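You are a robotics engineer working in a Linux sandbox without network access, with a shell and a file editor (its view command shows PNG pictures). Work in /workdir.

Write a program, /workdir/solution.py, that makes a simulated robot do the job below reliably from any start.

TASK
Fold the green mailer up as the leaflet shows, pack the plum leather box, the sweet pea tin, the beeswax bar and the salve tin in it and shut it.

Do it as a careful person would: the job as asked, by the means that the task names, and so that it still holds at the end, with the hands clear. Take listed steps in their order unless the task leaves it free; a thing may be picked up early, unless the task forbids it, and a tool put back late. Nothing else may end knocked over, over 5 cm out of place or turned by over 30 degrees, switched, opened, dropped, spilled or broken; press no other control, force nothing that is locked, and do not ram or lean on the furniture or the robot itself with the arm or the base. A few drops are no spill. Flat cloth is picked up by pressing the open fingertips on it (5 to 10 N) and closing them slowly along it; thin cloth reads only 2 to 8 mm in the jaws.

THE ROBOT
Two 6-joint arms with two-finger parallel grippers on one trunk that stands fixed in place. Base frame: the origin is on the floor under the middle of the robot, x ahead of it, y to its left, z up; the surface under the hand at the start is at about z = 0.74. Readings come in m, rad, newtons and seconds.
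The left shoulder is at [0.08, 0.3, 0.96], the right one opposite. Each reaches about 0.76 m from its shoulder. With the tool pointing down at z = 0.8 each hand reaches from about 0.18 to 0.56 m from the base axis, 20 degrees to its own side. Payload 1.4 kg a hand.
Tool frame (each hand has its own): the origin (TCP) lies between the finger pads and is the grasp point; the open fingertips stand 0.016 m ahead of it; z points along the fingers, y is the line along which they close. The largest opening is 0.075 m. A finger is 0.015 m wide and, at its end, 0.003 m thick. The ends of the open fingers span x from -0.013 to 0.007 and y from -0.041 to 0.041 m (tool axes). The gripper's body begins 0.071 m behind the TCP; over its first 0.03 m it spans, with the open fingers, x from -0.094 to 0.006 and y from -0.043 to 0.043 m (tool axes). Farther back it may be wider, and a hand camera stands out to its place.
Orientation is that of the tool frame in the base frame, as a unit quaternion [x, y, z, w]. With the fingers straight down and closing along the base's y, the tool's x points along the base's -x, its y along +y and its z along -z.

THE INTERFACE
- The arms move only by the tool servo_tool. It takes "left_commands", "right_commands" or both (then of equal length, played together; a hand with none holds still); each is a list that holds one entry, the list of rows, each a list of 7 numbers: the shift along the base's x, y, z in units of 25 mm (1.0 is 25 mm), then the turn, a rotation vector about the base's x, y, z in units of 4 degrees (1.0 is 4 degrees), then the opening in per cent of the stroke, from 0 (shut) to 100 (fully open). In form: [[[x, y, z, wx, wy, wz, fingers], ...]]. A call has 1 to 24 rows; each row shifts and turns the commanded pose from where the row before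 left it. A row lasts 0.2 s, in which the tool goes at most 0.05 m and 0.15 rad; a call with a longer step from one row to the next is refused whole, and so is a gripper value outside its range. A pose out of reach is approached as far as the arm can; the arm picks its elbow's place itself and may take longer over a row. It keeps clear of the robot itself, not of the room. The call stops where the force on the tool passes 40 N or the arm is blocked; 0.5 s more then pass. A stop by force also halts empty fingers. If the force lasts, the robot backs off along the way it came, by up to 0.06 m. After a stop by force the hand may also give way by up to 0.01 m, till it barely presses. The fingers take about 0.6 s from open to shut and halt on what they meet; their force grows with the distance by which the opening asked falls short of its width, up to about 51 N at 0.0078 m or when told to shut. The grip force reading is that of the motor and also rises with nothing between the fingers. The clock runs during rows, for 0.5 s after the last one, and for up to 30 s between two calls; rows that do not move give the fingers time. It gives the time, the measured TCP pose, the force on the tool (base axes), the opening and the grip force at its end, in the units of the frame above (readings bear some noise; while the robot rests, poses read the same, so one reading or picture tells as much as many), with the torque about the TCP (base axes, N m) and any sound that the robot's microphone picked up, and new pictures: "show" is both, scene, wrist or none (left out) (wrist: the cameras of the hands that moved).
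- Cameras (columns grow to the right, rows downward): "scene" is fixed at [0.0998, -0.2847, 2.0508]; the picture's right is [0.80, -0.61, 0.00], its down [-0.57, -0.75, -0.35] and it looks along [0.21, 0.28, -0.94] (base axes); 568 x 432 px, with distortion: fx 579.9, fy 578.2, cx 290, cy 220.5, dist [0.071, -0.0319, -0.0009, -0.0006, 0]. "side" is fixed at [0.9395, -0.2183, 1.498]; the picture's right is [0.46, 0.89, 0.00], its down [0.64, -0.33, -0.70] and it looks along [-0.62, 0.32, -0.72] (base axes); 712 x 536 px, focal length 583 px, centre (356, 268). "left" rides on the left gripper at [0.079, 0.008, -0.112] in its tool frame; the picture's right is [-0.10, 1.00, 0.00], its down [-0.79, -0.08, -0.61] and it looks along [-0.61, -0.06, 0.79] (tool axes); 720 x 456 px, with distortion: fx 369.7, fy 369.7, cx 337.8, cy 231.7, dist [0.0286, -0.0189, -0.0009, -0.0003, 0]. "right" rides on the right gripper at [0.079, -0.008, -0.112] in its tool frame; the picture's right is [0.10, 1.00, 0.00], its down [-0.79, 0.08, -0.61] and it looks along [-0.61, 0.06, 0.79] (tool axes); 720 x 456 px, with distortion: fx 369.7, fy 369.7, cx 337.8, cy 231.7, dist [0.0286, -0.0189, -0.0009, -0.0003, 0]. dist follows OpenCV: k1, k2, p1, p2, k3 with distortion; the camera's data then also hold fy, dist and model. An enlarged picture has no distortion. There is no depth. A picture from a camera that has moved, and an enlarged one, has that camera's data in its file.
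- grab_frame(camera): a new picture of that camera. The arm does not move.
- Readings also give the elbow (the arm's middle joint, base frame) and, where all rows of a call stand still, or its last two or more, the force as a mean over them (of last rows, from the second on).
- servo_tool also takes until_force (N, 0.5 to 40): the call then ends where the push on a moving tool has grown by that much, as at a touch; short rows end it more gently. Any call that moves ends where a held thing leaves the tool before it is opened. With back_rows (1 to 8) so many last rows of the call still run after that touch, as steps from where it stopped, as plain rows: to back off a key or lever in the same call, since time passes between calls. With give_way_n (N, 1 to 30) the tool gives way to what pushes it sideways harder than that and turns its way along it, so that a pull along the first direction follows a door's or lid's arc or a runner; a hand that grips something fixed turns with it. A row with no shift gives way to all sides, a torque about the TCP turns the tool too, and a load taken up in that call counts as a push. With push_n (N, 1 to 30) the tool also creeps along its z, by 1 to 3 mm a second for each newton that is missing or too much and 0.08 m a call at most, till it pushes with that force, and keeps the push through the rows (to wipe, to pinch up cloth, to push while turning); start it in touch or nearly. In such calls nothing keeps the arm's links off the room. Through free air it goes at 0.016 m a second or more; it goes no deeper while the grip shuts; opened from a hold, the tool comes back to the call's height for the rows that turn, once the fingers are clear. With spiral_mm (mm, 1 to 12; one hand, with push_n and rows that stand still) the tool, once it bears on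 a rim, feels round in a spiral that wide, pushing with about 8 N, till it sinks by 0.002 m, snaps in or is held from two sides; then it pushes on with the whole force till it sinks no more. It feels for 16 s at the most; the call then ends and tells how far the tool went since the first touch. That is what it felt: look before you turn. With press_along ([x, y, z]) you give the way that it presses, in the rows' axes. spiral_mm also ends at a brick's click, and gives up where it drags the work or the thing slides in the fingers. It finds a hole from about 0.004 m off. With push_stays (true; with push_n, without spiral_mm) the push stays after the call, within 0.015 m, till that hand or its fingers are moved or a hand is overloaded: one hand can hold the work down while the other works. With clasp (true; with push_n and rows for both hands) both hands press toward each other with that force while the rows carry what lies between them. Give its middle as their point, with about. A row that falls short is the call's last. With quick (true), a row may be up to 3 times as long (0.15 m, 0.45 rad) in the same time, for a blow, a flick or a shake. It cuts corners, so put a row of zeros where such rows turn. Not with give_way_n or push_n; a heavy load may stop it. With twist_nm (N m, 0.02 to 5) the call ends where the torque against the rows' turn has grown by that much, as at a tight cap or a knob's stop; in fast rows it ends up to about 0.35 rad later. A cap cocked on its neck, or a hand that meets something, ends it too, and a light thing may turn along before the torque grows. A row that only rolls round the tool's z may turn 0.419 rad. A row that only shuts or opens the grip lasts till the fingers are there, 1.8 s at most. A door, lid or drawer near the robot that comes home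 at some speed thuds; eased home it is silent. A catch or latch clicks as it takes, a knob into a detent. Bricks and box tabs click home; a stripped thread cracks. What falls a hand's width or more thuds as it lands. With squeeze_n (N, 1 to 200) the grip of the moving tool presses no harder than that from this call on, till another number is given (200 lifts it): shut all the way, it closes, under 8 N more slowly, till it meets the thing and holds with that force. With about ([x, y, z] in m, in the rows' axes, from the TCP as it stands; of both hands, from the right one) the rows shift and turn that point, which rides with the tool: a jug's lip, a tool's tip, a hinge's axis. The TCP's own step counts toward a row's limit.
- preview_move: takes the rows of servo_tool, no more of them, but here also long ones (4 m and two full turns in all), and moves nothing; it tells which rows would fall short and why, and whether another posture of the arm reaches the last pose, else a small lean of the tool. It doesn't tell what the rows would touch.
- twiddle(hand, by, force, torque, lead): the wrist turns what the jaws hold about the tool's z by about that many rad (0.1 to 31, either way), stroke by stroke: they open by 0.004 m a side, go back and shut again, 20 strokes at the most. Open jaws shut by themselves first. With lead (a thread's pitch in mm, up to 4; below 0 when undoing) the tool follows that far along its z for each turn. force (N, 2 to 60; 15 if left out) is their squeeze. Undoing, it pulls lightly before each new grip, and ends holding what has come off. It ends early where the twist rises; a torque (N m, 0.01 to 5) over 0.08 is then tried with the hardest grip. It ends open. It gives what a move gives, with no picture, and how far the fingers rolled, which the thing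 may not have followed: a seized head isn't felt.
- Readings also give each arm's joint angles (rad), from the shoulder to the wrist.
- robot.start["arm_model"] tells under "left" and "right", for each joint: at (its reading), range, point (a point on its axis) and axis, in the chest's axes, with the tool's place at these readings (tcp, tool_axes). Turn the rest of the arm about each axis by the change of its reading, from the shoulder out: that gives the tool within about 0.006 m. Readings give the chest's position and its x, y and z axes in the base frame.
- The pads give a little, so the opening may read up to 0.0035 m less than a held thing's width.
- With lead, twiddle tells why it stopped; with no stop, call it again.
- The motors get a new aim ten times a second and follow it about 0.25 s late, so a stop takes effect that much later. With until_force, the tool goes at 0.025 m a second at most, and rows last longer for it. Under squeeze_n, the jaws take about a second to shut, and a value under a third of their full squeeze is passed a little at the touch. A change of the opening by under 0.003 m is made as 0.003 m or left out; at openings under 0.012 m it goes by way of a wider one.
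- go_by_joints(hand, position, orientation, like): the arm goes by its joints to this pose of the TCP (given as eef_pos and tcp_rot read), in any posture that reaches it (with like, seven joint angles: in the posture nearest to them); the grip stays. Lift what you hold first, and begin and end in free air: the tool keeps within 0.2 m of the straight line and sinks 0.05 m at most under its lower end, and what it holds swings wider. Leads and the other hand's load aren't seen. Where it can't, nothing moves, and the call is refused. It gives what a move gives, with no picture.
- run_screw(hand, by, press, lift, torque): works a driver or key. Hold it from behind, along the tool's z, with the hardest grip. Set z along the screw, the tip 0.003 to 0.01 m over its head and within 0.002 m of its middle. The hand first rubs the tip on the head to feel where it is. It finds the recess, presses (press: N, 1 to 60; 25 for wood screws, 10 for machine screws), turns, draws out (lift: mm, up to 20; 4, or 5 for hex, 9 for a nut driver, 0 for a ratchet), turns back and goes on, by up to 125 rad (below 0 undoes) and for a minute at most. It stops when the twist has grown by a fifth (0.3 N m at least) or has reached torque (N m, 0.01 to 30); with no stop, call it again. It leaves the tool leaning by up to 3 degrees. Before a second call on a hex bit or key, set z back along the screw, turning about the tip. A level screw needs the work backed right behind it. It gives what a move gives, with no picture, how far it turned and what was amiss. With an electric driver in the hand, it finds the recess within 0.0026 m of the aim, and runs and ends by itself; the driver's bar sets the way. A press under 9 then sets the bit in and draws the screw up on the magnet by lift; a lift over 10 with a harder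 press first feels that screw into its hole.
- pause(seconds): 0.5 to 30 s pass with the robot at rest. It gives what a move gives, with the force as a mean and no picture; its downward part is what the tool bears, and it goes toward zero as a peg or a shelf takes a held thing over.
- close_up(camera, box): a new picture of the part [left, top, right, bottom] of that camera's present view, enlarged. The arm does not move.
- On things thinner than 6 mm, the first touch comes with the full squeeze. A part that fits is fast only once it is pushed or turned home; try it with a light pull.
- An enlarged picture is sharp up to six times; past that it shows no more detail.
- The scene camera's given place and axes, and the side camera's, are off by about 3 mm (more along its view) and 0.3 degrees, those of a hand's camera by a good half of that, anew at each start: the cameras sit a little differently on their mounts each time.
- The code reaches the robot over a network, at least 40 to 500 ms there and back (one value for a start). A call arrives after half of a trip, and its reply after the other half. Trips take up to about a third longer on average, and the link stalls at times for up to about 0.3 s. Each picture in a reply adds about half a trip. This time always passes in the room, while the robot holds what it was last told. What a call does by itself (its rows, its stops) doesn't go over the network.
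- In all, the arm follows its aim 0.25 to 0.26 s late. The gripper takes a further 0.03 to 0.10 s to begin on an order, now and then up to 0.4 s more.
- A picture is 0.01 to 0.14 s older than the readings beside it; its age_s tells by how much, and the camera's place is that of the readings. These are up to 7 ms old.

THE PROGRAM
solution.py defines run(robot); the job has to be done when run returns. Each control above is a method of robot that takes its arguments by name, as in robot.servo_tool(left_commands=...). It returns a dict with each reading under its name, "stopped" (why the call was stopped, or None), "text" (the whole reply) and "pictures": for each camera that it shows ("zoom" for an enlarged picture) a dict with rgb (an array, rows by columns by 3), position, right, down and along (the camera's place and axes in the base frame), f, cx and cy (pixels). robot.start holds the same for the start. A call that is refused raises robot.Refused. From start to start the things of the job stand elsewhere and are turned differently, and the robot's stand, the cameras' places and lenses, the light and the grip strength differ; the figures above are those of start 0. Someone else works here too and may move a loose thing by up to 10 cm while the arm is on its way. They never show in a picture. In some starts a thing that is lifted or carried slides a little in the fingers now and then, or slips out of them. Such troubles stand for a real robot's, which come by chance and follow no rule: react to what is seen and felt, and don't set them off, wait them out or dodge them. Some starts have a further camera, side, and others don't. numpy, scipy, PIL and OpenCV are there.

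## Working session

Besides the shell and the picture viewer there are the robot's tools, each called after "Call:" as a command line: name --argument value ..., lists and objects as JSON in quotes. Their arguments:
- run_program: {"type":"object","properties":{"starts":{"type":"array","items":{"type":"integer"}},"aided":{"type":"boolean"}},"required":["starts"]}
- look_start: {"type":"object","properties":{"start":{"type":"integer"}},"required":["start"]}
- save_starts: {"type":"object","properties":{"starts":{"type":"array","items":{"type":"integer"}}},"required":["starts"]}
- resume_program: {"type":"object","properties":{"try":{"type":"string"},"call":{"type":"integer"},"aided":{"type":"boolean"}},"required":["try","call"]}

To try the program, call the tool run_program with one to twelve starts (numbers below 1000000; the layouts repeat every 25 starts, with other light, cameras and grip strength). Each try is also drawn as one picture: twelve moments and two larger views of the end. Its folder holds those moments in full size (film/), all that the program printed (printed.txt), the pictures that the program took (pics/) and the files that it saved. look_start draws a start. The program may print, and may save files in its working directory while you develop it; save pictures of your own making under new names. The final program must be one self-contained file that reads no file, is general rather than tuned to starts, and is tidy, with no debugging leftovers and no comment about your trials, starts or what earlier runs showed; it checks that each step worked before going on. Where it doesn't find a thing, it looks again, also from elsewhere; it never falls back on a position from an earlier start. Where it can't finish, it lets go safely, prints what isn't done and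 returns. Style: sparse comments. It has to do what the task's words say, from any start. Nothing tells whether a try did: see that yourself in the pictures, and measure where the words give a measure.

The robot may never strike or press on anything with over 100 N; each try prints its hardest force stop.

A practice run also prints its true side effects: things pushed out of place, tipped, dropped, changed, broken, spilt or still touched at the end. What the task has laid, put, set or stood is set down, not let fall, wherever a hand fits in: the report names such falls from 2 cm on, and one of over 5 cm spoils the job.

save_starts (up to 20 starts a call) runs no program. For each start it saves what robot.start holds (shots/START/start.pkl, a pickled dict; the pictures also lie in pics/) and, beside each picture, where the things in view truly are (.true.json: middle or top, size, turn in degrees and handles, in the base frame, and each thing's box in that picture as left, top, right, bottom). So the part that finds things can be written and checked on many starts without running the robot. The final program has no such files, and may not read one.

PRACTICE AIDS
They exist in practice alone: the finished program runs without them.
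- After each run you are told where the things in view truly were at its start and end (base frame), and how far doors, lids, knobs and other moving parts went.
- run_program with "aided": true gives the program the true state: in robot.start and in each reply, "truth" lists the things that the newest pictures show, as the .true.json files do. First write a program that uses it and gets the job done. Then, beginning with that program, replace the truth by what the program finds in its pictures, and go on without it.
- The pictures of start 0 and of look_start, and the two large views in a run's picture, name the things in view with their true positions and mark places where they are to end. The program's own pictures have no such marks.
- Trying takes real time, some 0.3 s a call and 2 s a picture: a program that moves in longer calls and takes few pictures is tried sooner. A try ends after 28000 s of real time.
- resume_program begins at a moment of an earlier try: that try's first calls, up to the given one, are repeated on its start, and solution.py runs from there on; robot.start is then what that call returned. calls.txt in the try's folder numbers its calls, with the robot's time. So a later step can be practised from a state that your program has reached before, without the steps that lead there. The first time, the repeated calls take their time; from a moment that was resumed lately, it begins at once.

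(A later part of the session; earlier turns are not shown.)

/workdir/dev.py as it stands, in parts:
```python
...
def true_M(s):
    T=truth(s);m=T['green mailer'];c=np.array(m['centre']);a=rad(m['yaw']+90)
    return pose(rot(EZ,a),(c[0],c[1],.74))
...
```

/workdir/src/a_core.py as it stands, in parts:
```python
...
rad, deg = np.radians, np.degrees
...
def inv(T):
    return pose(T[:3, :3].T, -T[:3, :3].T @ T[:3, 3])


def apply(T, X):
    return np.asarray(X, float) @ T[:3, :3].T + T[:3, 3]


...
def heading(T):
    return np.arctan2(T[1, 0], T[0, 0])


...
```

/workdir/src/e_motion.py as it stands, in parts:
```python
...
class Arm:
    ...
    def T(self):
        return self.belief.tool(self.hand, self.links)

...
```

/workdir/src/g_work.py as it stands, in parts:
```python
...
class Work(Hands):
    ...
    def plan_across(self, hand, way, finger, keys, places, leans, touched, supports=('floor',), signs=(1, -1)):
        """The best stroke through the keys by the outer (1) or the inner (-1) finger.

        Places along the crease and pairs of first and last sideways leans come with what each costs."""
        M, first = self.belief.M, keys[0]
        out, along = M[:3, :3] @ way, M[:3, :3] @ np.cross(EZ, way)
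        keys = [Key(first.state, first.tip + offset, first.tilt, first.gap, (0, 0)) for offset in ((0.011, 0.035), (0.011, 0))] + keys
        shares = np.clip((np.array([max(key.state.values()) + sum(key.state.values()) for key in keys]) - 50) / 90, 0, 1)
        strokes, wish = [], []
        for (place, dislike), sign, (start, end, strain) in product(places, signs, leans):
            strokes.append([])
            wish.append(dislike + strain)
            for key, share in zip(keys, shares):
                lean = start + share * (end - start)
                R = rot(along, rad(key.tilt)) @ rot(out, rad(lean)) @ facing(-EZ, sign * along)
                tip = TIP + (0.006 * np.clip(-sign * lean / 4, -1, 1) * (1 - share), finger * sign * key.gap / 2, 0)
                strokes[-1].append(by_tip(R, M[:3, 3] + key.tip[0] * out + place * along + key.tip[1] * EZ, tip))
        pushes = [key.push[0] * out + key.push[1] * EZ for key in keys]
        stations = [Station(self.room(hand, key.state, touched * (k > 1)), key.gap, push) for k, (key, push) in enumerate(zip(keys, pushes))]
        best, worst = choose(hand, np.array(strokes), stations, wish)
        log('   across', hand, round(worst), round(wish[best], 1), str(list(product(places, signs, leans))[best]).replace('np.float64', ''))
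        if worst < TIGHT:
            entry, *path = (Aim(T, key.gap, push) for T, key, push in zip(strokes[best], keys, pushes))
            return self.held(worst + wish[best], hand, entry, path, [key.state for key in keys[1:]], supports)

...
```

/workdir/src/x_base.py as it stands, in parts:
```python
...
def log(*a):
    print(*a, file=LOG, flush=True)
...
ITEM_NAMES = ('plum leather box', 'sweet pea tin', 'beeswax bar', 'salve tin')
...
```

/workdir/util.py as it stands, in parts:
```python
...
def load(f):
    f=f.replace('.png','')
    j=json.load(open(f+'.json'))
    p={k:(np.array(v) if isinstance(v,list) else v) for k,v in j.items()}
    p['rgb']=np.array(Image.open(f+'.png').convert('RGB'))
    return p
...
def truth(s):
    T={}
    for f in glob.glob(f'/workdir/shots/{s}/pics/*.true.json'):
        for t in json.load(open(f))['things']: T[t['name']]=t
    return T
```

```bash
cd /workdir; cat src/x_base.py dry.py dev.py vis.py sub.py
```

```text
import pickle, os, time, traceback
np.set_printoptions(suppress=True, precision=3, linewidth=200)
LOG = open('log.txt', 'w')
def log(*a):
    print(*a, file=LOG, flush=True)
SHORT = lambda k: k.replace('left ', 'L').replace('right ', 'R').replace(' wall', '').replace('wall ', '').replace('lid wing', 'wing').replace('front ear', 'fe').replace('back ear', 'be').replace('lid tuck', 'tuck').replace(' flap', '')
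LONG = {SHORT(n): n for n in FOLDS}
ITEM_NAMES = ('plum leather box', 'sweet pea tin', 'beeswax bar', 'salve tin')
def tool(down, across):
    z = unit(down); x = unit(np.asarray(across, float) - z * (z @ across))
    return np.c_[x, np.cross(z, x), z]
class _P(pickle.Pickler):
    def persistent_id(s, o):
        if isinstance(o, type) and globals().get(o.__name__) is o: return o.__name__
class _U(pickle.Unpickler):
    def persistent_load(s, n): return globals()[n]
class X(Job):
    cheat = stepwise = False; fresh = ()
    def __init__(s, robot):
        s.n = 0; s.fing = {}; s.ang = {}; s.data = []; s.t = 0; s.trueM = None; s.true = {}; s.seen = set()
        super().__init__(robot)
        s.note(robot.start); log('wall clock', time.strftime('%X'))
    def note(s, r):
        for t in r.get('truth') or []:
            s.true[t['name']] = t
            if 'now' in t and t['name'].startswith('green'): s.ang[SHORT(t['name'][13:])] = t['now']; s.seen.add(SHORT(t['name'][13:]))
            if t['name'] == 'green mailer': s.trueM = pose(rot(EZ, rad(t['yaw'] + 90)), t['centre'][:2] + [.74]); s.tilt = t['tilt']; s.truez = t['centre'][2]
    def true_things(s):
        for n in ITEM_NAMES:
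            if n in s.true: t = s.true[n]; s.things[n] = pose(rot(EZ, rad(t['yaw'])), t['centre']), np.array(t['size']) / 2
    def show_truth(s, tag, belief=True):
        if s.trueM is None:
            log('  ', tag, s.n, f'{s.t:.0f}s', s.belief['place'], ' '.join(f'{SHORT(k)}:{v:.0f}' for k, v in s.belief.angles.items() if abs(v) > .6)); return
        b = s.belief.angles
        log('  ', tag, s.n, f'{s.t:.0f}s', 'dM', (apply(inv(s.M), s.trueM[:3, 3])[:2] * 1000).round(1).tolist(), round(deg(rotvec(s.trueM[:3, :3] @ s.M[:3, :3].T))[2], 1), f'tilt{s.tilt}' if s.tilt else '',
            ' '.join(f"{k}:{v:.0f}{'' if k in s.seen else '?'}" + (f'({b[LONG[k]]:.0f})' if k in LONG and abs(b[LONG[k]] - v) > 1.5 else '') for k, v in sorted(s.ang.items()) if abs(v) > .6 or k in LONG and abs(b[LONG[k]]) > 1.5))
        s.fresh, s.seen = s.seen, set()
    def adopt(s):
        s.belief.set('place', (*s.trueM[:2, 3], heading(s.trueM)), [1e-3, 1e-3, .01])
        for k, v in s.ang.items():
            if k in LONG and (k in s.fresh or not s.cheat): s.belief.set(LONG[k], rad(v), .01)
    def look(s, cameras=None, folds=()):
        tally = super().look(cameras, folds)
        s.show_truth('LOOK ' + str(sum(tally.values()).astype(int).tolist()))
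        if s.cheat: s.adopt()
        return tally
    def report(s):
        s.zoom('side' if 'side' in s.fixed else 'scene', s.outline()); s.show_truth('MID')
        for h, a in s.arms.items():
            if np.abs(a.aim.push).max() > .5 and a.aim.push[2] > -10:
                d = solve_joints(h, a.sent) - a.q
                fr = FRICTION + FRICTION_RISE * np.abs(loads(h, a.q, a.push)); tau = STIFFNESS * (d - a.way * fr); J = np.array([give(h, a.q, e) * STIFFNESS for e in np.eye(3)]); w = 1 / (STIFFNESS * fr)
                F = np.linalg.lstsq(J.T * w[:, None], tau * w, rcond=None)[0]
                log('      force', h, (F @ s.M[:3, :3]).round(1), 'ff', (a.aim.push @ s.M[:3, :3]).round(1))
    M = property(lambda s: s.belief.M)
    def checkpoint(s, name):
        d = dict(s.__dict__); d.pop('robot'); d['data'] = []
        _P(open(f'ck_{name}.pkl', 'wb')).dump(d); log('CHECKPOINT', name, s.n, f't={s.t}', time.strftime('%X'), f'cpu {time.process_time():.0f}')
    @classmethod
    def restore(c, robot, f):
        s = c.__new__(c); s.__dict__.update(_U(open('/workdir/runs/' + f, 'rb')).load()); s.robot = robot; s.n0 = s.n
        return s
    def rewind(s, run, n):
        s.n = n; s.note(s.robot.start)
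        for h, a in s.arms.items():
            a.read(s.robot.start)
            D = [d for d in pickle.load(open(f'/workdir/runs/{run}/data.pkl', 'rb')) if d['h'] == h and d['n'] <= n]
            if D:
                d = D[-1]; a.restart(d['rows'][-1][6] * STROKE / 100); a.way, a.push = d['way'], d['push']; a.path = a.links
                a.aim = Aim(a.T, a.aim.gap, a.push); a.sent = joint_frames(h, d['cmd'])[0]
    def call(s, control, **k):
        before = {h: a.q.copy() for h, a in s.arms.items()}
        s.n += 1
        r = super().call(control, **k); s.t = r.get('time', s.t); s.note(r)
        if control == 'servo_tool':
            extra = [l[:150] for l in r['text'].split('\n') if not l.startswith(('time', 'left_', 'right_', 'chest', 'left joints', 'right joints', 'truth', 'stopped')) and l]
            log(s.n, f'{s.t:.0f}s', *[f"{h[0]} {s.tip(h).round().astype(int).tolist()} e{((a.T[:3,3]-a.aim.T[:3,3])@s.M[:3,:3]*1000).round(0).astype(int).tolist()} F{a.force.round().astype(int).tolist()} g{a.gap*1000:.0f}" for h, a in s.arms.items() if h + '_commands' in k], (r['stopped'] or '')[:90], extra or '')
            for h, a in s.arms.items():
                if h + '_commands' in k:
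                    s.data.append(dict(n=s.n, h=h, q=a.q, before=before[h], cmd=solve_joints(h, a.sent), wanted=a.wanted, way=a.way, push=a.aim.push, rows=k[h + '_commands'][0], F=a.force))
            pickle.dump(s.data, open('data.pkl', 'wb'))
        return r
    def tip(s, h):
        return (apply(inv(s.M) @ s.arms[h].T, (0, s.fing.get(h, 0) * s.arms[h].gap / 2, .016)) * 1000).round(1)
    def at(s, p, R, f=0, gap=.075, push=(0, 0, 0)):
        a = Aim(s.M @ pose(R, np.array(p) / 1000 - R @ np.array([0, f * gap / 2, .016])), gap, s.M[:3, :3] @ push); a.f = f
        return a
    def go(s, left=None, right=None, settle=False, **k):
        P = {h: v if isinstance(v, list) else [v] for h, v in (('left', left), ('right', right)) if v is not None}
        for h, v in P.items():
            for a in v:
                s.fing[h] = getattr(a, 'f', 0)
                if joint_room(solve_joints(h, a.T)) < .02: log('   TIGHT', h, solve_joints(h, a.T))
        r = s.move(P, **k)
        if settle: s.settle(P)
        return r
def guard(f):
    def run(robot):
        try: f(robot)
        except Exception:
            log(traceback.format_exc()[-900:])
        log('END', time.strftime('%X'), f'cpu {time.process_time():.0f}')
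    return run
"""kinematic dry run of flow.py steps"""
import sys,glob,pickle,json,time,io
from util import load,truth,Image
for _f in sorted(glob.glob('/workdir/src/[a-w]_*.py')): exec(compile(open(_f).read(),_f,'exec'))
exec(compile(open('/workdir/src/x_base.py').read().replace("open('log.txt', 'w')","sys.stdout"),'x_base','exec'))
exec(compile(open('/workdir/flow.py').read(),'flow.py','exec'))
_d=open('/workdir/dev.py').read(); exec(_d[_d.index('def true_M'):])
VERB=[0]
def log(*a):
    if VERB[0]: print(*a)
class Fake:
    def __init__(s,st): s.start=pickle.load(open(f'/workdir/shots/{st}/start.pkl','rb'))
class Dry(X):
    def move(s,paths,step=.025,turn=.11,rest=0,**k):
        P={h:spread(s.arms[h].aim,p,step,turn) for h,p in paths.items()}
        s.t+=.2*(np.ceil(max(l for l,_ in P.values()))+rest+1)+.8
        for h,(l,at) in P.items():
            a=s.arms[h]; a.aim=at(1); a.path=s.belief.joints(h,a.aim.T); a.push=a.aim.push; a.q=a.wanted=a.path-slack(loads(h,a.path,a.push),a.way); a.sent=joint_frames(h,a.q)[0]; a.gap=a.aim.gap or (.06 if k.get('squeeze_n')==SQUEEZE else .003)
    def look(s,cameras=None,folds=()):
        s.t+=.4; return {n:np.array([50.,50.]) for n in PANELS}
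    def report(s): pass
    def settle(s,*a,**k): pass
    def checkpoint(s,n): log('CK',n,round(s.t)); s.done=n
def mk(st=None,P=None,**ang):
    w=Dry(Fake(16 if st is None else st)); M=true_M(st) if P is None else pose(rot(EZ,rad(P[2])),(P[0],P[1],.74))
    w.belief.set('place',(*M[:2,3],heading(M)),.001); w.done=''
    if st is not None:
        M0=true_M(st)
        w.fixtures=[(M0@pose(rot(EY,rad(27)),(0.335,0,0))@pose(p=(0.1,0,0.1)),mm(100,500,260)),(M0@pose(p=(0.1,-0.65,0)),mm(400,200,150))]
        for n,t in truth(st).items():
            if n in ITEM_NAMES: w.things[n]=pose(rot(EZ,rad(t['yaw'])),t['centre']),np.array(t['size'])/2
    w.move({h:[PARKED[h]] for h in HANDS}); put(w,**ang); return w
def put(w,**ang):
    for k,v in ang.items(): w.belief.set(LONG.get(k,k),rad(v),.01)
def ck(f):
    w=Dry.restore(None,f); w.done=''; return w
def pic(w,views=((180,50),(-90,25),(-35,30)),hands=None,state=None,size=.7,text=''):
    H=hands or [(h,a.aim.T,a.aim.gap) for h,a in w.arms.items()]
    return [draw(w.belief.poses(state),H,w.M[:3,3]+.08*EZ,az=az+deg(heading(w.M)),el=el,size=size,boxes=list(w.things.values()),text=text) for az,el in views]
def attempt(w,*fs):
    try:
        for f in fs: f(w)
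        return 'ok'
    except Failure as e: return f'FAIL after {w.done}: {e}'
import sys,glob,pickle,json,time
from util import load,truth,Image
for _f in sorted(glob.glob('/workdir/src/[a-w]_*.py')):
    exec(compile(open(_f).read(),_f,'exec'))
log=print
np.set_printoptions(suppress=True,precision=3,linewidth=200)
def true_M(s):
    T=truth(s);m=T['green mailer'];c=np.array(m['centre']);a=rad(m['yaw']+90)
    return pose(rot(EZ,a),(c[0],c[1],.74))
def grid(ims,cols,w=None,out='/workdir/pics/a.png'):
    w=w or ims[0].shape[1];h=int(w*ims[0].shape[0]/ims[0].shape[1])
    ims=[cv2.resize(i,(w,h),interpolation=cv2.INTER_AREA) for i in ims]
    while len(ims)%cols: ims.append(ims[0]*0)
    Image.fromarray(np.vstack([np.hstack(ims[i:i+cols]) for i in range(0,len(ims),cols)])).save(out)
def draw(panels,hands,centre,az=-35,el=30,size=.6,boxes=(),W=480,text=''):
    """orthographic sketch; hands: list of (hand,T,gap)"""
    f=np.array([np.cos(rad(el))*np.cos(rad(az)),np.cos(rad(el))*np.sin(rad(az)),-np.sin(rad(el))]);r=unit(np.cross(f,EZ));d=np.cross(f,r)
    P=lambda X:np.round(np.c_[(X-centre)@r,(X-centre)@d]*W/size+(W/2,W*.45)).astype(np.int32)
    im=np.full((W*3//4,W,3),235,np.uint8);items=[]
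    for n,T in panels.items():
        X=apply(T,np.c_[PANELS[n].rings[0],np.zeros(len(PANELS[n].rings[0]))]);items.append(((X.mean(0)-centre)@f+(1 if X[:,2].max()<.745 else 0),'p',X,abs(T[:3,2]@unit([.3,.5,.8]))))
    for T,h in list(boxes)+STAND[:1]:
        C=apply(T,np.array([[a,b,c] for a in(-1,1) for b in(-1,1) for c in(-1,1)])*h);items.append((-9,'b',C,0))
    for h,T,g in hands:
        X,rr=body(h,solve_joints(h,T),g,FINE)
        for x,a in zip(X[0],rr): items.append(((x-centre)@f,'s',x[None],(a,h)))
    for _,k,X,e in sorted(items,key=lambda i:-i[0]):
        if k=='p': cv2.fillPoly(im,[P(X)],(40,int(110+90*e),60));cv2.polylines(im,[P(X)],True,(0,60,0),1)
        elif k=='b':
            U=P(X)
            for i in range(8):
                for j in (1,2,4):
                    if not i&j: cv2.line(im,tuple(U[i]),tuple(U[i|j]),(120,120,120),1)
        else:
            cv2.circle(im,tuple(P(X)[0]),max(1,int(e[0]*W/size)),(200,120,110) if e[1]=='left' else (110,130,210),-1);cv2.circle(im,tuple(P(X)[0]),max(1,int(e[0]*W/size)),(60,60,60),1)
    cv2.putText(im,text,(4,14),0,.45,(0,0,0))
    return im
def overlay(v,poses,marks=True):
    im=np.clip(255*(v.rgb/255)**.75,0,255).astype(np.uint8).copy()
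    im[v.hidden>0,2]=170
    for name,p in PANELS.items():
        X=apply(poses[name],np.c_[p.rings[0],np.full(len(p.rings[0]),CARD*(apply(inv(poses[name]),v.T[:3,3])[2]>0))])
        if v.depth(X).min()>.01 and not marks: cv2.polylines(im,[np.round(v.project(X)*16).astype(np.int32)],True,(255,255,0),1,cv2.LINE_AA,4)
    if marks:
      for name,sp,uv,n in v.edges(poses,PANELS):
        if not len(sp): continue
        off=v.green_ends(uv,n,np.full(len(uv),4.))
        for u,o in zip(uv,off): cv2.circle(im,tuple(np.round(u).astype(int)),1,(255,255,0) if abs(o)<2 else (255,0,0),-1)
    return im
def start_views(s):
    st=pickle.load(open(f'/workdir/shots/{s}/start.pkl','rb'))
    J={h:np.delete(st[h+'_joint angles'],2) for h in HANDS}
    return {c:View(c,p,J) for c,p in st['pictures'].items()}
def hide(b,v,gaps=(.075,.075)):
    b.aim(v)
    v.hide([(lambda X,r:(X[0],r))(*body(h,v.joints[h]+b[h+' joints'],g,FINE)) for h,g in zip(HANDS,gaps)],STAND[:1])
from dry import *
import re
def shot(run,name):
    w=ck(f'{run}/ck_{name}.pkl'); V=[]
    fs=[f for f in sorted(glob.glob(f'/workdir/runs/{run}/pics/*.png'))]
    return w,fs
def views(w,run,nums):
    V=[]; cams=list(w.fixed)
    for n in nums:
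        f=glob.glob(f'/workdir/runs/{run}/pics/{n:03d}_*.png')[0]; c=f.split('_')[-1][:-4]; p=load(f)
        if c=='zoom': c=min(cams,key=lambda c:np.linalg.norm(w.fixed[c].mount[:3,3]-p['position']))
        V.append(w.view(c,p))
    return V
def sub(f,a,b,n=1):
    f='/workdir/'+f
    s=open(f).read(); assert s.count(a)>=1,(f,a); open(f,'w').write(s.replace(a,b) if n==0 else s.replace(a,b,n))
def cut(f,a,b,new):
    f='/workdir/'+f
    s=open(f).read(); i=s.index(a); j=s.index(b,i+1) if b else len(s); open(f,'w').write(s[:i]+new+s[j:])
```

```bash
cd /workdir; cat pk.py; cat feas.py; tail -25 runs/038_start22/log.txt | cut -c1-260; ls runs/038_start22; grep -h CHECKPOINT runs/03[5-8]*/log.txt
```

```text
from dry import *
BOX=dict(front=87,back=87,Lfe=90,Rfe=90,Lbe=90,Rbe=90,Louter=90,Router=90,Ltop=90,Rtop=90,Linner=90,Rinner=90)
w=mk(None,(.41,0,0),**BOX); M=w.M; sp=w.space()
SZ={'plum':(70,45,18),'pea':(60,42,17),'wax':(70,30,17),'salve':(48,48,18)}
res={}
xs=np.arange(-40,41,5.); ys=np.arange(-70,71,5.); yaws=np.arange(0,360,15); lams=np.arange(-15,51,5)
for name,h,wd in (('plum','right',45),('salve','right',48),('pea','left',42),('pea2','left',60),('wax','left',30)):
    C=np.zeros((len(xs),len(ys),len(yaws),len(lams)))
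    P=np.array([(x,y,2.8+10.5) for x in xs for y in ys])/1000
    for a,yaw in enumerate(yaws):
        for b,l in enumerate(lams):
            R=rot(EZ,rad(yaw))@rot(EY,-rad(l))@DOWN
            T=M@by_tip(R[None],P+abs(np.sin(rad(l)))*.003*EZ,mm(0,0,9))
            C[:,:,a,b]=sp.cost(h,T,(wd+8)/1000).reshape(len(xs),len(ys))
    res[name]=C
    best=C.min((2,3)); print(name)
    for i,x in enumerate(xs[::-2]): print('%4d'%x,' '.join('%3d'%min(v,999) for v in best[len(xs)-1-2*i,::-2]))
pickle.dump((xs,ys,yaws,lams,res),open('pk.pkl','wb'))
from dry import *
def fix(w): put(w,back=87,Lbe=-12,Rbe=-12)
def knock(w): put(w,back=74)
for x in (.40,.38,.42,.36,.44,.34):
  for y in (0,.03,.06):
    for yaw in (0,-8,8,-16,16):
        w=mk(None,(x,y,yaw)); M=w.M; w.fixtures=[(M@pose(rot(EY,rad(27)),(0.335,0,0))@pose(p=(0.1,0,0.1)),mm(100,500,260))]
        R=[attempt(w,s_back,s_push)]
        w.holding=None; w.move({h:[PARKED[h]] for h in HANDS}); fix(w)
        R.append(attempt(w,s_front,s_ears,s_flap,knock,s_raise,fix,s_side,s_ears,s_flap,s_side))
        print(x,y,yaw,round(w.t),*R,flush=True)
306 533s r [22, -99, 33] e[1, 5, 3] F[0, 1, 22] g19  
   MID 307 533s dM [11.2, 4.0] 3.9  Lbe:90 Lfe:90 Linner:89 Louter:90 Ltop:92 Rbe:90(79) Rfe:90(77) Rinner:89(1) Router:89(24) Rtop:80(19) back:87? front:87?(85) lid:1?
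308 536s r [21, -100, 31] e[1, 4, 1] F[-4, -2, 13] g12  
309 537s l [22, 109, 31] e[3, 4, 1] F[0, -1, 3] g9  
310 538s l [21, 106, 30] e[2, 2, 0] F[0, -1, 2] g33  
312 541s l [-53, 105, 78] e[-2, 1, 0] F[4, -2, -3] g33  
   LOOK [695, 558] 316 541s dM [-0.4, 0.3] 0.2  Lbe:90 Lfe:90(83) Linner:89(87) Louter:90 Ltop:91(101) Rbe:90(79) Rfe:90(86) Rinner:107(90) Router:90 Rtop:74(90) back:87? front:88 lid:1?
CHECKPOINT rightside 316 t=541.4 01:44:26 cpu 9
318 550s r [1, -107, 29] e[-1, 1, -1] F[-3, 0, 2] g9  
320 552s r [1, -108, 28] e[-1, 1, -2] F[-2, 2, 3] g33  
Traceback (most recent call last):
  File "solution.py", line 1672, in run
    try: f(robot)
         ~^^^^^^^
  File "solution.py", line 1745, in run
    x.let_go(); x.arrange(PARKED); x.look(); x.checkpoint('box')
    ~~~~~~~~^^
  File "solution.py", line 1222, in let_go
    self.move({hand: [Aim(shifted(T, -self.depth * T[:3, 2]))]}, 0.015)
    ~~~~~~~~~^^^^^^^^^^^^^^^^^^^^^^^^^^^^^^^^^^^^^^^^^^^^^^^^^^^^^^^^^^
  File "solution.py", line 932, in move
    raise Failure('the arms would come too near each other')
<run_path>.Failure: the arms would come too near each other

END 01:45:25 cpu 9
calls.txt
ck_held.pkl
ck_rightflap.pkl
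ck_rightside.pkl
data.pkl
film.png
log.txt
printed.txt
solution.py
CHECKPOINT bridge 167 t=316.0 00:58:59 cpu 2
CHECKPOINT Lfe 178 t=339.3 01:00:17 cpu 5
CHECKPOINT Lbe 188 t=358.0 01:01:21 cpu 8
CHECKPOINT leftflap 202 t=383.7 01:02:49 cpu 10
CHECKPOINT leftside 248 t=449.6 01:07:09 cpu 14
CHECKPOINT leftside 247 t=444.3 01:19:18 cpu 4
CHECKPOINT seat 259 t=460.2 01:28:34 cpu 1
CHECKPOINT held 267 t=469.2 01:35:01 cpu 1
CHECKPOINT rightflap 279 t=491.9 01:37:53 cpu 3
CHECKPOINT rightside 316 t=541.4 01:44:26 cpu 9
```

```bash
cd /workdir; cat util.py; python3 -c "
from dry import *
for s in range(25):
    M=true_M(s); T=truth(s)
    print(s,M[:2,3].round(3),round(deg(heading(M))),' | '.join(f\"{n[:5]} {(apply(inv(M),T[n]['centre'])[:2]*1000).round().astype(int)} b{(np.array(T[n]['centre'][:2])*1000).round().astype(int)} {T[n]['yaw']:.0f}\" if n in T else n[:5]+' ?' for n in ITEM_NAMES))
"
```

```text
import json,glob,pickle,numpy as np,cv2
from PIL import Image
def load(f):
    f=f.replace('.png','')
    j=json.load(open(f+'.json'))
    p={k:(np.array(v) if isinstance(v,list) else v) for k,v in j.items()}
    p['rgb']=np.array(Image.open(f+'.png').convert('RGB'))
    return p
def project(p,X):
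    X=np.asarray(X,float)
    d=X-p['position']
    z=d@p['along']; x=d@p['right']/z; y=d@p['down']/z
    if p.get('dist') is not None:
        k1,k2,p1,p2,k3=p['dist']; r2=np.minimum(x*x+y*y,2.5); g=1+k1*r2+k2*r2**2+k3*r2**3
        x,y=x*g+2*p1*x*y+p2*(r2+2*x*x), y*g+p1*(r2+2*y*y)+2*p2*x*y
    return np.stack([p['f']*x+p['cx'],p.get('fy',p['f'])*y+p['cy']],-1)
def truth(s):
    T={}
    for f in glob.glob(f'/workdir/shots/{s}/pics/*.true.json'):
        for t in json.load(open(f))['things']: T[t['name']]=t
    return T
0 [0.307 0.091] 25 plum  [-167 -281] b[ 274 -234] 180 | sweet [172 275] b[347 413] -140 | beesw [ 69 318] b[235 408] -164 | salve [ -24 -340] b[ 429 -227] 118
1 [0.306 0.019] -25 plum  [ 130 -278] b[ 306 -288] 147 | sweet [ 80 343] b[523 296] 126 | beesw [-144  229] b[272 287] 133 | salve [ 217 -199] b[ 419 -253] -115
2 [0.376 0.053] -3 plum  [ 216 -238] b[ 579 -196] 85 | sweet [-10 295] b[381 348] 174 | beesw [ 42 361] b[437 411] 12 | salve [  89 -332] b[ 448 -283] 20
3 [0.345 0.069] -11 plum  [  -8 -336] b[ 273 -259] 51 | sweet [158 328] b[563 361] 32 | beesw [-132  270] b[267 359] 65 | salve [  95 -321] b[ 377 -264] -146
4 [ 0.302 -0.008] -4 plum  [ -65 -350] b[ 213 -353] -156 | sweet [232 261] b[552 236] -67 | beesw [-30 321] b[294 314] -131 | salve [  74 -410] b[ 347 -422] -24
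5 [ 0.435 -0.029] 3 plum  [-130 -230] b[ 317 -266] 168 | sweet [204 314] b[622 295] -74 | beesw [-87 354] b[330 320] 165 | salve [ 139 -319] b[ 590 -340] -118
6 [0.415 0.062] 9 plum  [ -90 -302] b[ 373 -250] 156 | sweet [144 240] b[520 322] 42 | beesw [236 212] b[615 308] 116 | salve [ 216 -322] b[ 679 -222] -55
7 [ 0.341 -0.006] -11 plum  [ 189 -270] b[ 475 -307] -4 | sweet [121 249] b[507 215] 89 | beesw [-133  263] b[261 277] -127 | salve [ 304 -257] b[ 590 -316] -139
8 [ 0.434 -0.129] -11 plum  [  35 -346] b[ 402 -475] 125 | sweet [ 36 332] b[533 190] 30 | beesw [-51 307] b[443 182] 116 | salve [ 219 -209] b[ 609 -376] 17
9 [ 0.378 -0.022] 15 plum  [ 151 -229] b[ 583 -204] -156 | sweet [260 252] b[564 289] 128 | beesw [114 324] b[404 320] -41 | salve [-142 -260] b[ 308 -310] -7
10 [ 0.371 -0.09 ] -14 plum  [ 162 -363] b[ 440 -481] -40 | sweet [ 93 305] b[535 183] -166 | beesw [-140  227] b[290 164] 141 | salve [ 323 -170] b[ 643 -333] 92
11 [0.319 0.061] 21 plum  [  76 -368] b[ 522 -255] -166 | sweet [252 278] b[455 411] -174 | beesw [141 218] b[373 315] -177 | salve [-124 -265] b[ 298 -231] -136
12 [ 0.347 -0.072] 16 plum  [ -92 -369] b[ 360 -452] -127 | sweet [153 253] b[424 213] 4 | beesw [ 29 329] b[284 252] -172 | salve [ 109 -274] b[ 527 -305] 82
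13 [ 0.386 -0.133] 19 plum  [-150 -278] b[ 335 -445] 85 | sweet [311 205] b[613 162] 88 | beesw [116 286] b[403 175] -133 | salve [-183 -168] b[ 268 -351] 166
14 [0.333 0.052] 2 plum  [ -29 -380] b[ 317 -329] 122 | sweet [257 311] b[579 372] -21 | beesw [-90 305] b[232 354] 130 | salve [-132 -247] b[ 210 -199] 7
15 [0.312 0.016] 24 plum  [-114 -304] b[ 332 -308] -46 | sweet [250 237] b[444 334] -162 | beesw [145 263] b[338 315] 115 | salve [   1 -306] b[ 437 -263] -106
16 [0.422 0.034] -5 plum  [ 104 -277] b[ 501 -251] 174 | sweet [-66 322] b[384 361] 96 | beesw [150 236] b[592 256] 4 | salve [ -91 -210] b[ 313 -167] -135
17 [0.42 0.08] 26 plum  [-127 -363] b[ 465 -302] -110 | sweet [371 179] b[675 404] -44 | beesw [209 313] b[471 453] 63 | salve [ 168 -292] b[ 699 -109] 145
18 [0.419 0.033] -12 plum  [ 199 -258] b[ 560 -261] -110 | sweet [-13 346] b[478 374] -166 | beesw [141 249] b[609 247] -179 | salve [  34 -312] b[ 387 -279] -42
19 [ 0.34 -0.02] 5 plum  [  31 -331] b[ 400 -347] 37 | sweet [266 209] b[587 211] 174 | beesw [-90 273] b[227 244] 76 | salve [ -86 -356] b[ 285 -382] -154
20 [0.453 0.027] 27 plum  [-139 -314] b[ 472 -316] 73 | sweet [127 234] b[460 293] 156 | beesw [ 11 332] b[312 328] -78 | salve [  40 -318] b[ 633 -238] 56
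21 [ 0.363 -0.022] -2 plum  [ -31 -351] b[ 320 -372] -61 | sweet [303 242] b[674 209] -10 | beesw [-76 359] b[300 339] -36 | salve [  93 -337] b[ 444 -362] -3
22 [ 0.38  -0.007] 1 plum  [  12 -406] b[ 399 -413] -32 | sweet [207 230] b[583 227] -30 | beesw [-13 316] b[361 309] 30 | salve [ 130 -384] b[ 517 -389] -178
23 [0.35  0.087] -23 plum  [ 213 -317] b[ 422 -288] -22 | sweet [ 48 366] b[537 405] 7 | beesw [-135  199] b[303 323] -151 | salve [  48 -318] b[ 270 -224] -103
24 [0.36  0.037] -22 plum  [ 141 -364] b[ 354 -353] -155 | sweet [-90 293] b[386 342] 12 | beesw [ 66 310] b[537 300] 77 | salve [ 173 -257] b[ 424 -266] -22
```

```bash
cd /workdir; cat > pk2.py <<'E'
import pickle,numpy as np,sys,time
xs,ys,yaws,lams,res=pickle.load(open('pk.pkl','rb'))
rng=np.random.default_rng(int(sys.argv[1]))
SZ={'plum':(70,45),'pea':(60,42),'pea2':(42,60),'wax':(70,30),'salve':(48,48)}
OK={n:(C<6) for n,C in res.items()}
N={n:o.sum(3) for n,o in OK.items()}
def rect(c,a,hx,hy,o=(0,0)):
    R=np.array([[np.cos(a),-np.sin(a)],[np.sin(a),np.cos(a)]]); return (np.array([[1,1],[-1,1],[-1,-1],[1,-1]])*(hx,hy)+o)@R.T+c
A8=np.arange(12)*np.pi/6
def sep(P,Q):
    best=-99
    for U,V in ((P,Q),(Q,P)):
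        E=np.roll(U,-1,0)-U; n=np.c_[E[:,1],-E[:,0]]/np.linalg.norm(E,axis=1)[:,None]
        best=max(best,((V@n.T).min(0)-(U*n).sum(1)).max())
    return best
def shapes(n,p):
    i,j,k,off=p; c=np.array([xs[i],ys[j]]); a=np.radians(yaws[k]); L,W=SZ[n]
    body=c+24.4*np.c_[np.cos(A8),np.sin(A8)] if n=='salve' else rect(c,a,L/2,W/2,(off,0))
    return body,[rect(c,a,15,4,(4,s*(W/2+4))) for s in (1,-1)]
def score(names,P,show=False):
    S=[shapes(n,p) for n,p in zip(names,P)]; cl=[]
    for m,(b,f) in enumerate(S):
        cl+=[b[:,0].min()+58,63.7-b[:,0].max(),94-np.abs(b[:,1]).max()]
        for b0,_ in S[:m]: cl+=[sep(b0,b)*.8]+[sep(b0,g) for g in f]
    cl=np.array(cl); nl=np.array([N[n][p[0],p[1],p[2]] for n,p in zip(names,P)])
    if show: print('min',cl.min().round(1),[(n,xs[p[0]],ys[p[1]],int(yaws[p[2]]),p[3],lams[OK[n][p[0],p[1],p[2]]][[0,-1]].tolist()) for n,p in zip(names,P)],flush=True)
    return -np.log(np.exp(-cl/1.5).sum())*1.5-.6*np.maximum(4-nl,0).sum()-30*(nl==0).sum()-.05*sum(abs(p[3]) for p in P)
np.set_printoptions(legacy='1.25')
t0=time.time(); out=[]
while time.time()-t0<200:
    names=list(rng.permutation(['plum',rng.choice(['pea','pea','pea2']),'wax','salve'])); names=[str(n) for n in names]
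    C={n:np.argwhere(N[n]>=2) for n in names}
    P=[[*C[n][rng.integers(len(C[n]))],0] for n in names]; s=score(names,P)
    for it in range(5000):
        T=3*(1-it/5000)**2+.05; m=rng.integers(4); Q=[list(p) for p in P]; q=Q[m]; n=names[m]
        if rng.random()<.15: q[:3]=C[n][rng.integers(len(C[n]))]
        else:
            q[0]=np.clip(q[0]+rng.integers(-1,2),0,len(xs)-1); q[1]=np.clip(q[1]+rng.integers(-1,2),0,len(ys)-1); q[2]=(q[2]+rng.integers(-1,2))%len(yaws)
            if n!='salve': q[3]=int(np.clip(q[3]+2*rng.integers(-1,2),-10,10))
        if N[n][q[0],q[1],q[2]]==0: continue
        s2=score(names,Q)
        if s2>s or rng.random()<np.exp((s2-s)/T): P,s=Q,s2
    out.append((s,names,P))
out.sort(key=lambda o:-o[0])
for s,names,P in out[:6]: print(round(s,1),end=' '); score(names,P,True)
print(len(out))
E
(python3 pk2.py 1 > pk_a.txt 2>&1 &) ; python3 pk2.py 2 > pk_b.txt 2>&1; sleep 6; cat pk_a.txt pk_b.txt | sed 's/np.float64//g'
```

```text
-0.7 min 4.5 [('salve', -15.0, 5.0, 0, 0, [20, 35]), ('plum', 5.0, -55.0, 345, 0, [30, 40]), ('wax', -15.0, 60.0, 15, 0, [25, 30]), ('pea2', 30.0, 10.0, 0, 6, [40, 45])]
-0.8 min 3.3 [('salve', -30.0, -45.0, 0, 0, [15, 25]), ('plum', 5.0, 55.0, 15, 0, [30, 40]), ('pea', 25.0, -45.0, 0, 4, [35, 45]), ('wax', 15.0, 5.0, 0, 2, [30, 45])]
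-0.8 min 3.6 [('salve', -30.0, 5.0, 0, 0, [15, 25]), ('wax', 10.0, 50.0, 0, 0, [30, 45]), ('plum', 10.0, -55.0, 345, 0, [30, 40]), ('pea', 30.0, 0.0, 0, 0, [40, 45])]
-1.0 min 3.5 [('wax', -5.0, -60.0, 345, 2, [25, 35]), ('salve', -30.0, 45.0, 0, 0, [15, 25]), ('plum', 15.0, -10.0, 0, 8, [30, 45]), ('pea', 25.0, 45.0, 0, 4, [35, 45])]
-1.1 min 3.4 [('pea', 25.0, 45.0, 0, 4, [35, 45]), ('salve', -30.0, 45.0, 0, 0, [15, 25]), ('plum', -15.0, -50.0, 345, 0, [20, 30]), ('wax', 15.0, -5.0, 0, 4, [30, 45])]
-1.3 min 3.6 [('salve', -30.0, 0.0, 0, 0, [15, 25]), ('plum', 15.0, -55.0, 345, 2, [35, 45]), ('wax', -15.0, 55.0, 15, 2, [20, 30]), ('pea', 20.0, 5.0, 0, 10, [35, 45])]
34
-0.5 min 3.6 [('salve', -30.0, 5.0, 0, 0, [15, 25]), ('plum', 15.0, -55.0, 345, 0, [35, 45]), ('wax', -5.0, 60.0, 15, 0, [25, 35]), ('pea', 25.0, 10.0, 0, 4, [35, 45])]
-0.7 min 3.6 [('salve', -30.0, -5.0, 0, 0, [15, 25]), ('wax', -5.0, -60.0, 345, 0, [25, 35]), ('plum', 5.0, 55.0, 15, 2, [30, 40]), ('pea', 25.0, -10.0, 0, 4, [35, 45])]
-0.8 min 3.6 [('salve', -30.0, -5.0, 0, 0, [15, 25]), ('plum', 5.0, 55.0, 15, 6, [30, 40]), ('pea', 25.0, -5.0, 0, 4, [35, 45]), ('wax', 10.0, -60.0, 345, 0, [30, 40])]
-1.1 min 2.7 [('pea', 25.0, -5.0, 0, 6, [35, 45]), ('salve', -30.0, -5.0, 0, 0, [15, 25]), ('plum', 10.0, 55.0, 15, 0, [30, 40]), ('wax', -5.0, -60.0, 345, 0, [25, 35])]
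-1.3 min 3.6 [('salve', -30.0, 5.0, 0, 0, [15, 25]), ('wax', 0.0, 60.0, 15, 4, [25, 35]), ('pea', 20.0, 5.0, 0, 10, [35, 45]), ('plum', 10.0, -55.0, 345, 4, [30, 40])]
-1.4 min 3.6 [('salve', -30.0, -35.0, 0, 0, [15, 25]), ('pea', 25.0, -55.0, 345, 0, [40, 45]), ('plum', 5.0, 55.0, 15, 0, [30, 40]), ('wax', 25.0, 5.0, 0, -2, [35, 45])]
31
```

```bash
cd /workdir; grep -h -i 'heard' runs/*/log.txt | cut -c1-220 | tail; cat runs/037_start22/log.txt | cut -c1-200 | tail -32; sed -n '/CHECKPOINT rightflap/,$p' runs/038_start22/log.txt | cut -c1-170 | tail -50 | head -32
```

```text
247 448s l [18, 105, 32] e[2, 0, 1] F[-1, -1, 11] g10  ['heard: click, click']
   MID 242 384s dM [8.0, -0.7] -3.0  Lbe:90(88) Lfe:90 Linner:110(12) Louter:90(50) Ltop:70(36) Rbe:78 Rfe:78(83) Router:11 Rtop:18? Rwing:1 back:90? front:90? lid:1?
243 442s l [16, 105, 38] e[-1, 0, -1] F[2, -1, 0] g10  
   MID 244 442s dM [0.0, 0.0] 0.0  Lbe:90 Lfe:90 Linner:110 Louter:90 Ltop:70 Rbe:78 Rfe:78 Router:11 Rtop:18? Rwing:1 back:90? front:90? lid:1?
245 445s l [16, 105, 38] e[-1, -1, 3] F[-2, 0, 10] g10  
   MID 246 445s dM [0.0, 0.0] 0.0  Lbe:90 Lfe:90 Linner:109 Louter:90 Ltop:71 Rbe:78 Rfe:78 Router:11 Rtop:18? Rwing:1 back:90? front:90? lid:1?
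      force left [ 3.5 -0.1 -6.1] ff [ 0.  0. -4.]
247 448s l [18, 105, 32] e[2, 0, 1] F[-1, -1, 11] g10  ['heard: click, click']
   MID 248 448s dM [0.0, 0.0] 0.0  Lbe:90 Lfe:90 Linner:100(110) Louter:90 Ltop:80(70) Rbe:78 Rfe:78 Router:11 Rtop:18 Rwing:1 back:90? front:90? lid:1?
249 450s l [20, 103, 35] e[3, -2, 4] F[-2, 1, 20] g10  
   MID 250 450s dM [0.0, 0.0] 0.0  Lbe:90 Lfe:90 Linner:100(110) Louter:90 Ltop:81(70) Rbe:78 Rfe:78 Router:11 Rtop:18 Rwing:1 back:90? front:90? lid:1?
251 453s l [18, 107, 31] e[2, 1, 0] F[0, -1, 24] g10  
   MID 252 453s dM [0.0, 0.0] 0.0  Lbe:90 Lfe:90 Linner:89(110) Louter:90 Ltop:92(70) Rbe:78 Rfe:78 Router:11 Rtop:18 Rwing:1 back:90? front:90? lid:1?
254 456s l [18, 107, 31] e[1, 1, -1] F[0, -1, 26] g10  
   MID 255 456s dM [0.0, 0.0] 0.0  Lbe:90 Lfe:90 Linner:89(110) Louter:90 Ltop:91(70) Rbe:78 Rfe:78 Router:11 Rtop:18 Rwing:1 back:90? front:90? lid:1?
256 459s l [18, 93, 30] e[1, -12, -1] F[0, -3, 4] g40  
257 460s l [15, 101, 51] e[-1, -4, 1] F[0, 0, -3] g40  
   MID 258 460s dM [0.0, 0.0] 0.0  Lbe:90 Lfe:90 Linner:88(110) Louter:90 Ltop:92(70) Rbe:78 Rfe:78 Router:11 Rtop:18 Rwing:1 back:90? front:90? lid:1?
CHECKPOINT seat 259 t=460.2 01:28:34 cpu 1
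END 01:28:34 cpu 1
   LOOK [105, 96] 281 498s dM [-0.5, 0.0] -0.1  Lbe:90 Lfe:90 Linner:89 Louter:90 Ltop:92 Rbe:86?(79) Rfe:82?(77) Rinner:1 Router:24 Rtop:19 back:87 front:87(85) lid:1?
282 500s r [-13, -262, 59] e[-1, -1, -1] F[1, -1, 2] g52  
283 502s r [-14, -262, 50] e[-2, -1, -2] F[1, 0, 2] g52  
284 506s r [-9, -107, 83] e[7, 11, 4] F[0, -2, 5] g68  
285 508s r [-11, -106, 66] e[4, 5, 1] F[1, 0, 4] g68  
   MID 287 508s dM [-0.5, 0.0] -0.1  Lbe:90 Lfe:90 Linner:89 Louter:90 Ltop:92 Rbe:89(79) Rfe:89(77) Rinner:11(1) Router:86(24) Rtop:84(19) back:87 front:87(85) lid:1?
      force right [-2.2 -2.1 -0.2] ff [ 0.   0.5 -4.3]
288 511s r [-12, -106, 59] e[4, -1, 3] F[-5, -5, 9] g53  
   MID 290 511s dM [-0.5, 0.0] -0.1  Lbe:90 Lfe:90 Linner:89 Louter:90 Ltop:92 Rbe:89(79) Rfe:96(77) Rinner:39(1) Router:84(24) Rtop:77(19) back:87? front:87?(85) lid:1?
      force right [ 0.3  0.3 -5.8] ff [ 0.   0.  -4.6]
291 514s r [-11, -93, 51] e[5, 9, 5] F[-3, -2, 6] g47  
   MID 293 514s dM [0.5, 0.1] -0.1  Lbe:90 Lfe:90 Linner:89 Louter:90 Ltop:92 Rbe:89(79) Rfe:94(77) Rinner:46(1) Router:85(24) Rtop:77(19) back:87? front:87?(85) lid:1?
      force right [-0.4 -1.6 -3.7] ff [ 0.   0.  -4.5]
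294 516s r [-14, -95, 36] e[2, 5, 0] F[-1, -2, 3] g33  
   MID 296 516s dM [0.6, -0.9] -0.1  Lbe:90 Lfe:90 Linner:89 Louter:90 Ltop:92 Rbe:90(79) Rfe:90(77) Rinner:48(1) Router:89(24) Rtop:98(19) back:87? front:87?(85) lid:1?
      force right [-1.  -1.3 -0.6] ff [ 0.   0.  -3.3]
297 519s r [-14, -100, 34] e[2, 1, 6] F[-4, -6, 10] g20  
   MID 299 519s dM [0.5, 0.1] -0.1  Lbe:90 Lfe:90 Linner:89 Louter:90 Ltop:92 Rbe:90(79) Rfe:90(77) Rinner:66(1) Router:89(24) Rtop:96(19) back:87? front:87?(85) lid:1?
      force right [ 0.8 -0.1 -3.3] ff [ 0.   0.  -2.5]
300 523s r [15, -99, 37] e[-5, 5, -3] F[-1, 0, 3] g22  
   MID 301 523s dM [10.2, 3.9] 3.9  Lbe:90 Lfe:90 Linner:89 Louter:90 Ltop:92 Rbe:90(79) Rfe:90(77) Rinner:80(1) Router:89(24) Rtop:81(19) back:87? front:87?(85) lid:1?
302 526s r [15, -100, 38] e[-5, 4, -3] F[-2, -2, 4] g16  
   MID 303 526s dM [10.2, 3.9] 3.9  Lbe:90 Lfe:90 Linner:89 Louter:90 Ltop:92 Rbe:90(79) Rfe:90(77) Rinner:91(1) Router:90(24) Rtop:78(19) back:87? front:87?(85) lid:1?
304 530s r [20, -99, 36] e[0, 5, 5] F[-5, -1, 14] g17  
   MID 305 530s dM [11.2, 4.0] 3.9  Lbe:90 Lfe:90 Linner:89 Louter:90 Ltop:92 Rbe:90(79) Rfe:90(77) Rinner:89(1) Router:89(24) Rtop:80(19) back:87? front:87?(85) lid:1?
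306 533s r [22, -99, 33] e[1, 5, 3] F[0, 1, 22] g19  
   MID 307 533s dM [11.2, 4.0] 3.9  Lbe:90 Lfe:90 Linner:89 Louter:90 Ltop:92 Rbe:90(79) Rfe:90(77) Rinner:89(1) Router:89(24) Rtop:80(19) back:87? front:87?(85) lid:1?
308 536s r [21, -100, 31] e[1, 4, 1] F[-4, -2, 13] g12  
309 537s l [22, 109, 31] e[3, 4, 1] F[0, -1, 3] g9  
310 538s l [21, 106, 30] e[2, 2, 0] F[0, -1, 2] g33  
312 541s l [-53, 105, 78] e[-2, 1, 0] F[4, -2, -3] g33  
   LOOK [695, 558] 316 541s dM [-0.4, 0.3] 0.2  Lbe:90 Lfe:90(83) Linner:89(87) Louter:90 Ltop:91(101) Rbe:90(79) Rfe:90(86) Rinner:107(90) Router:90 Rtop:74(90) back:87?
```

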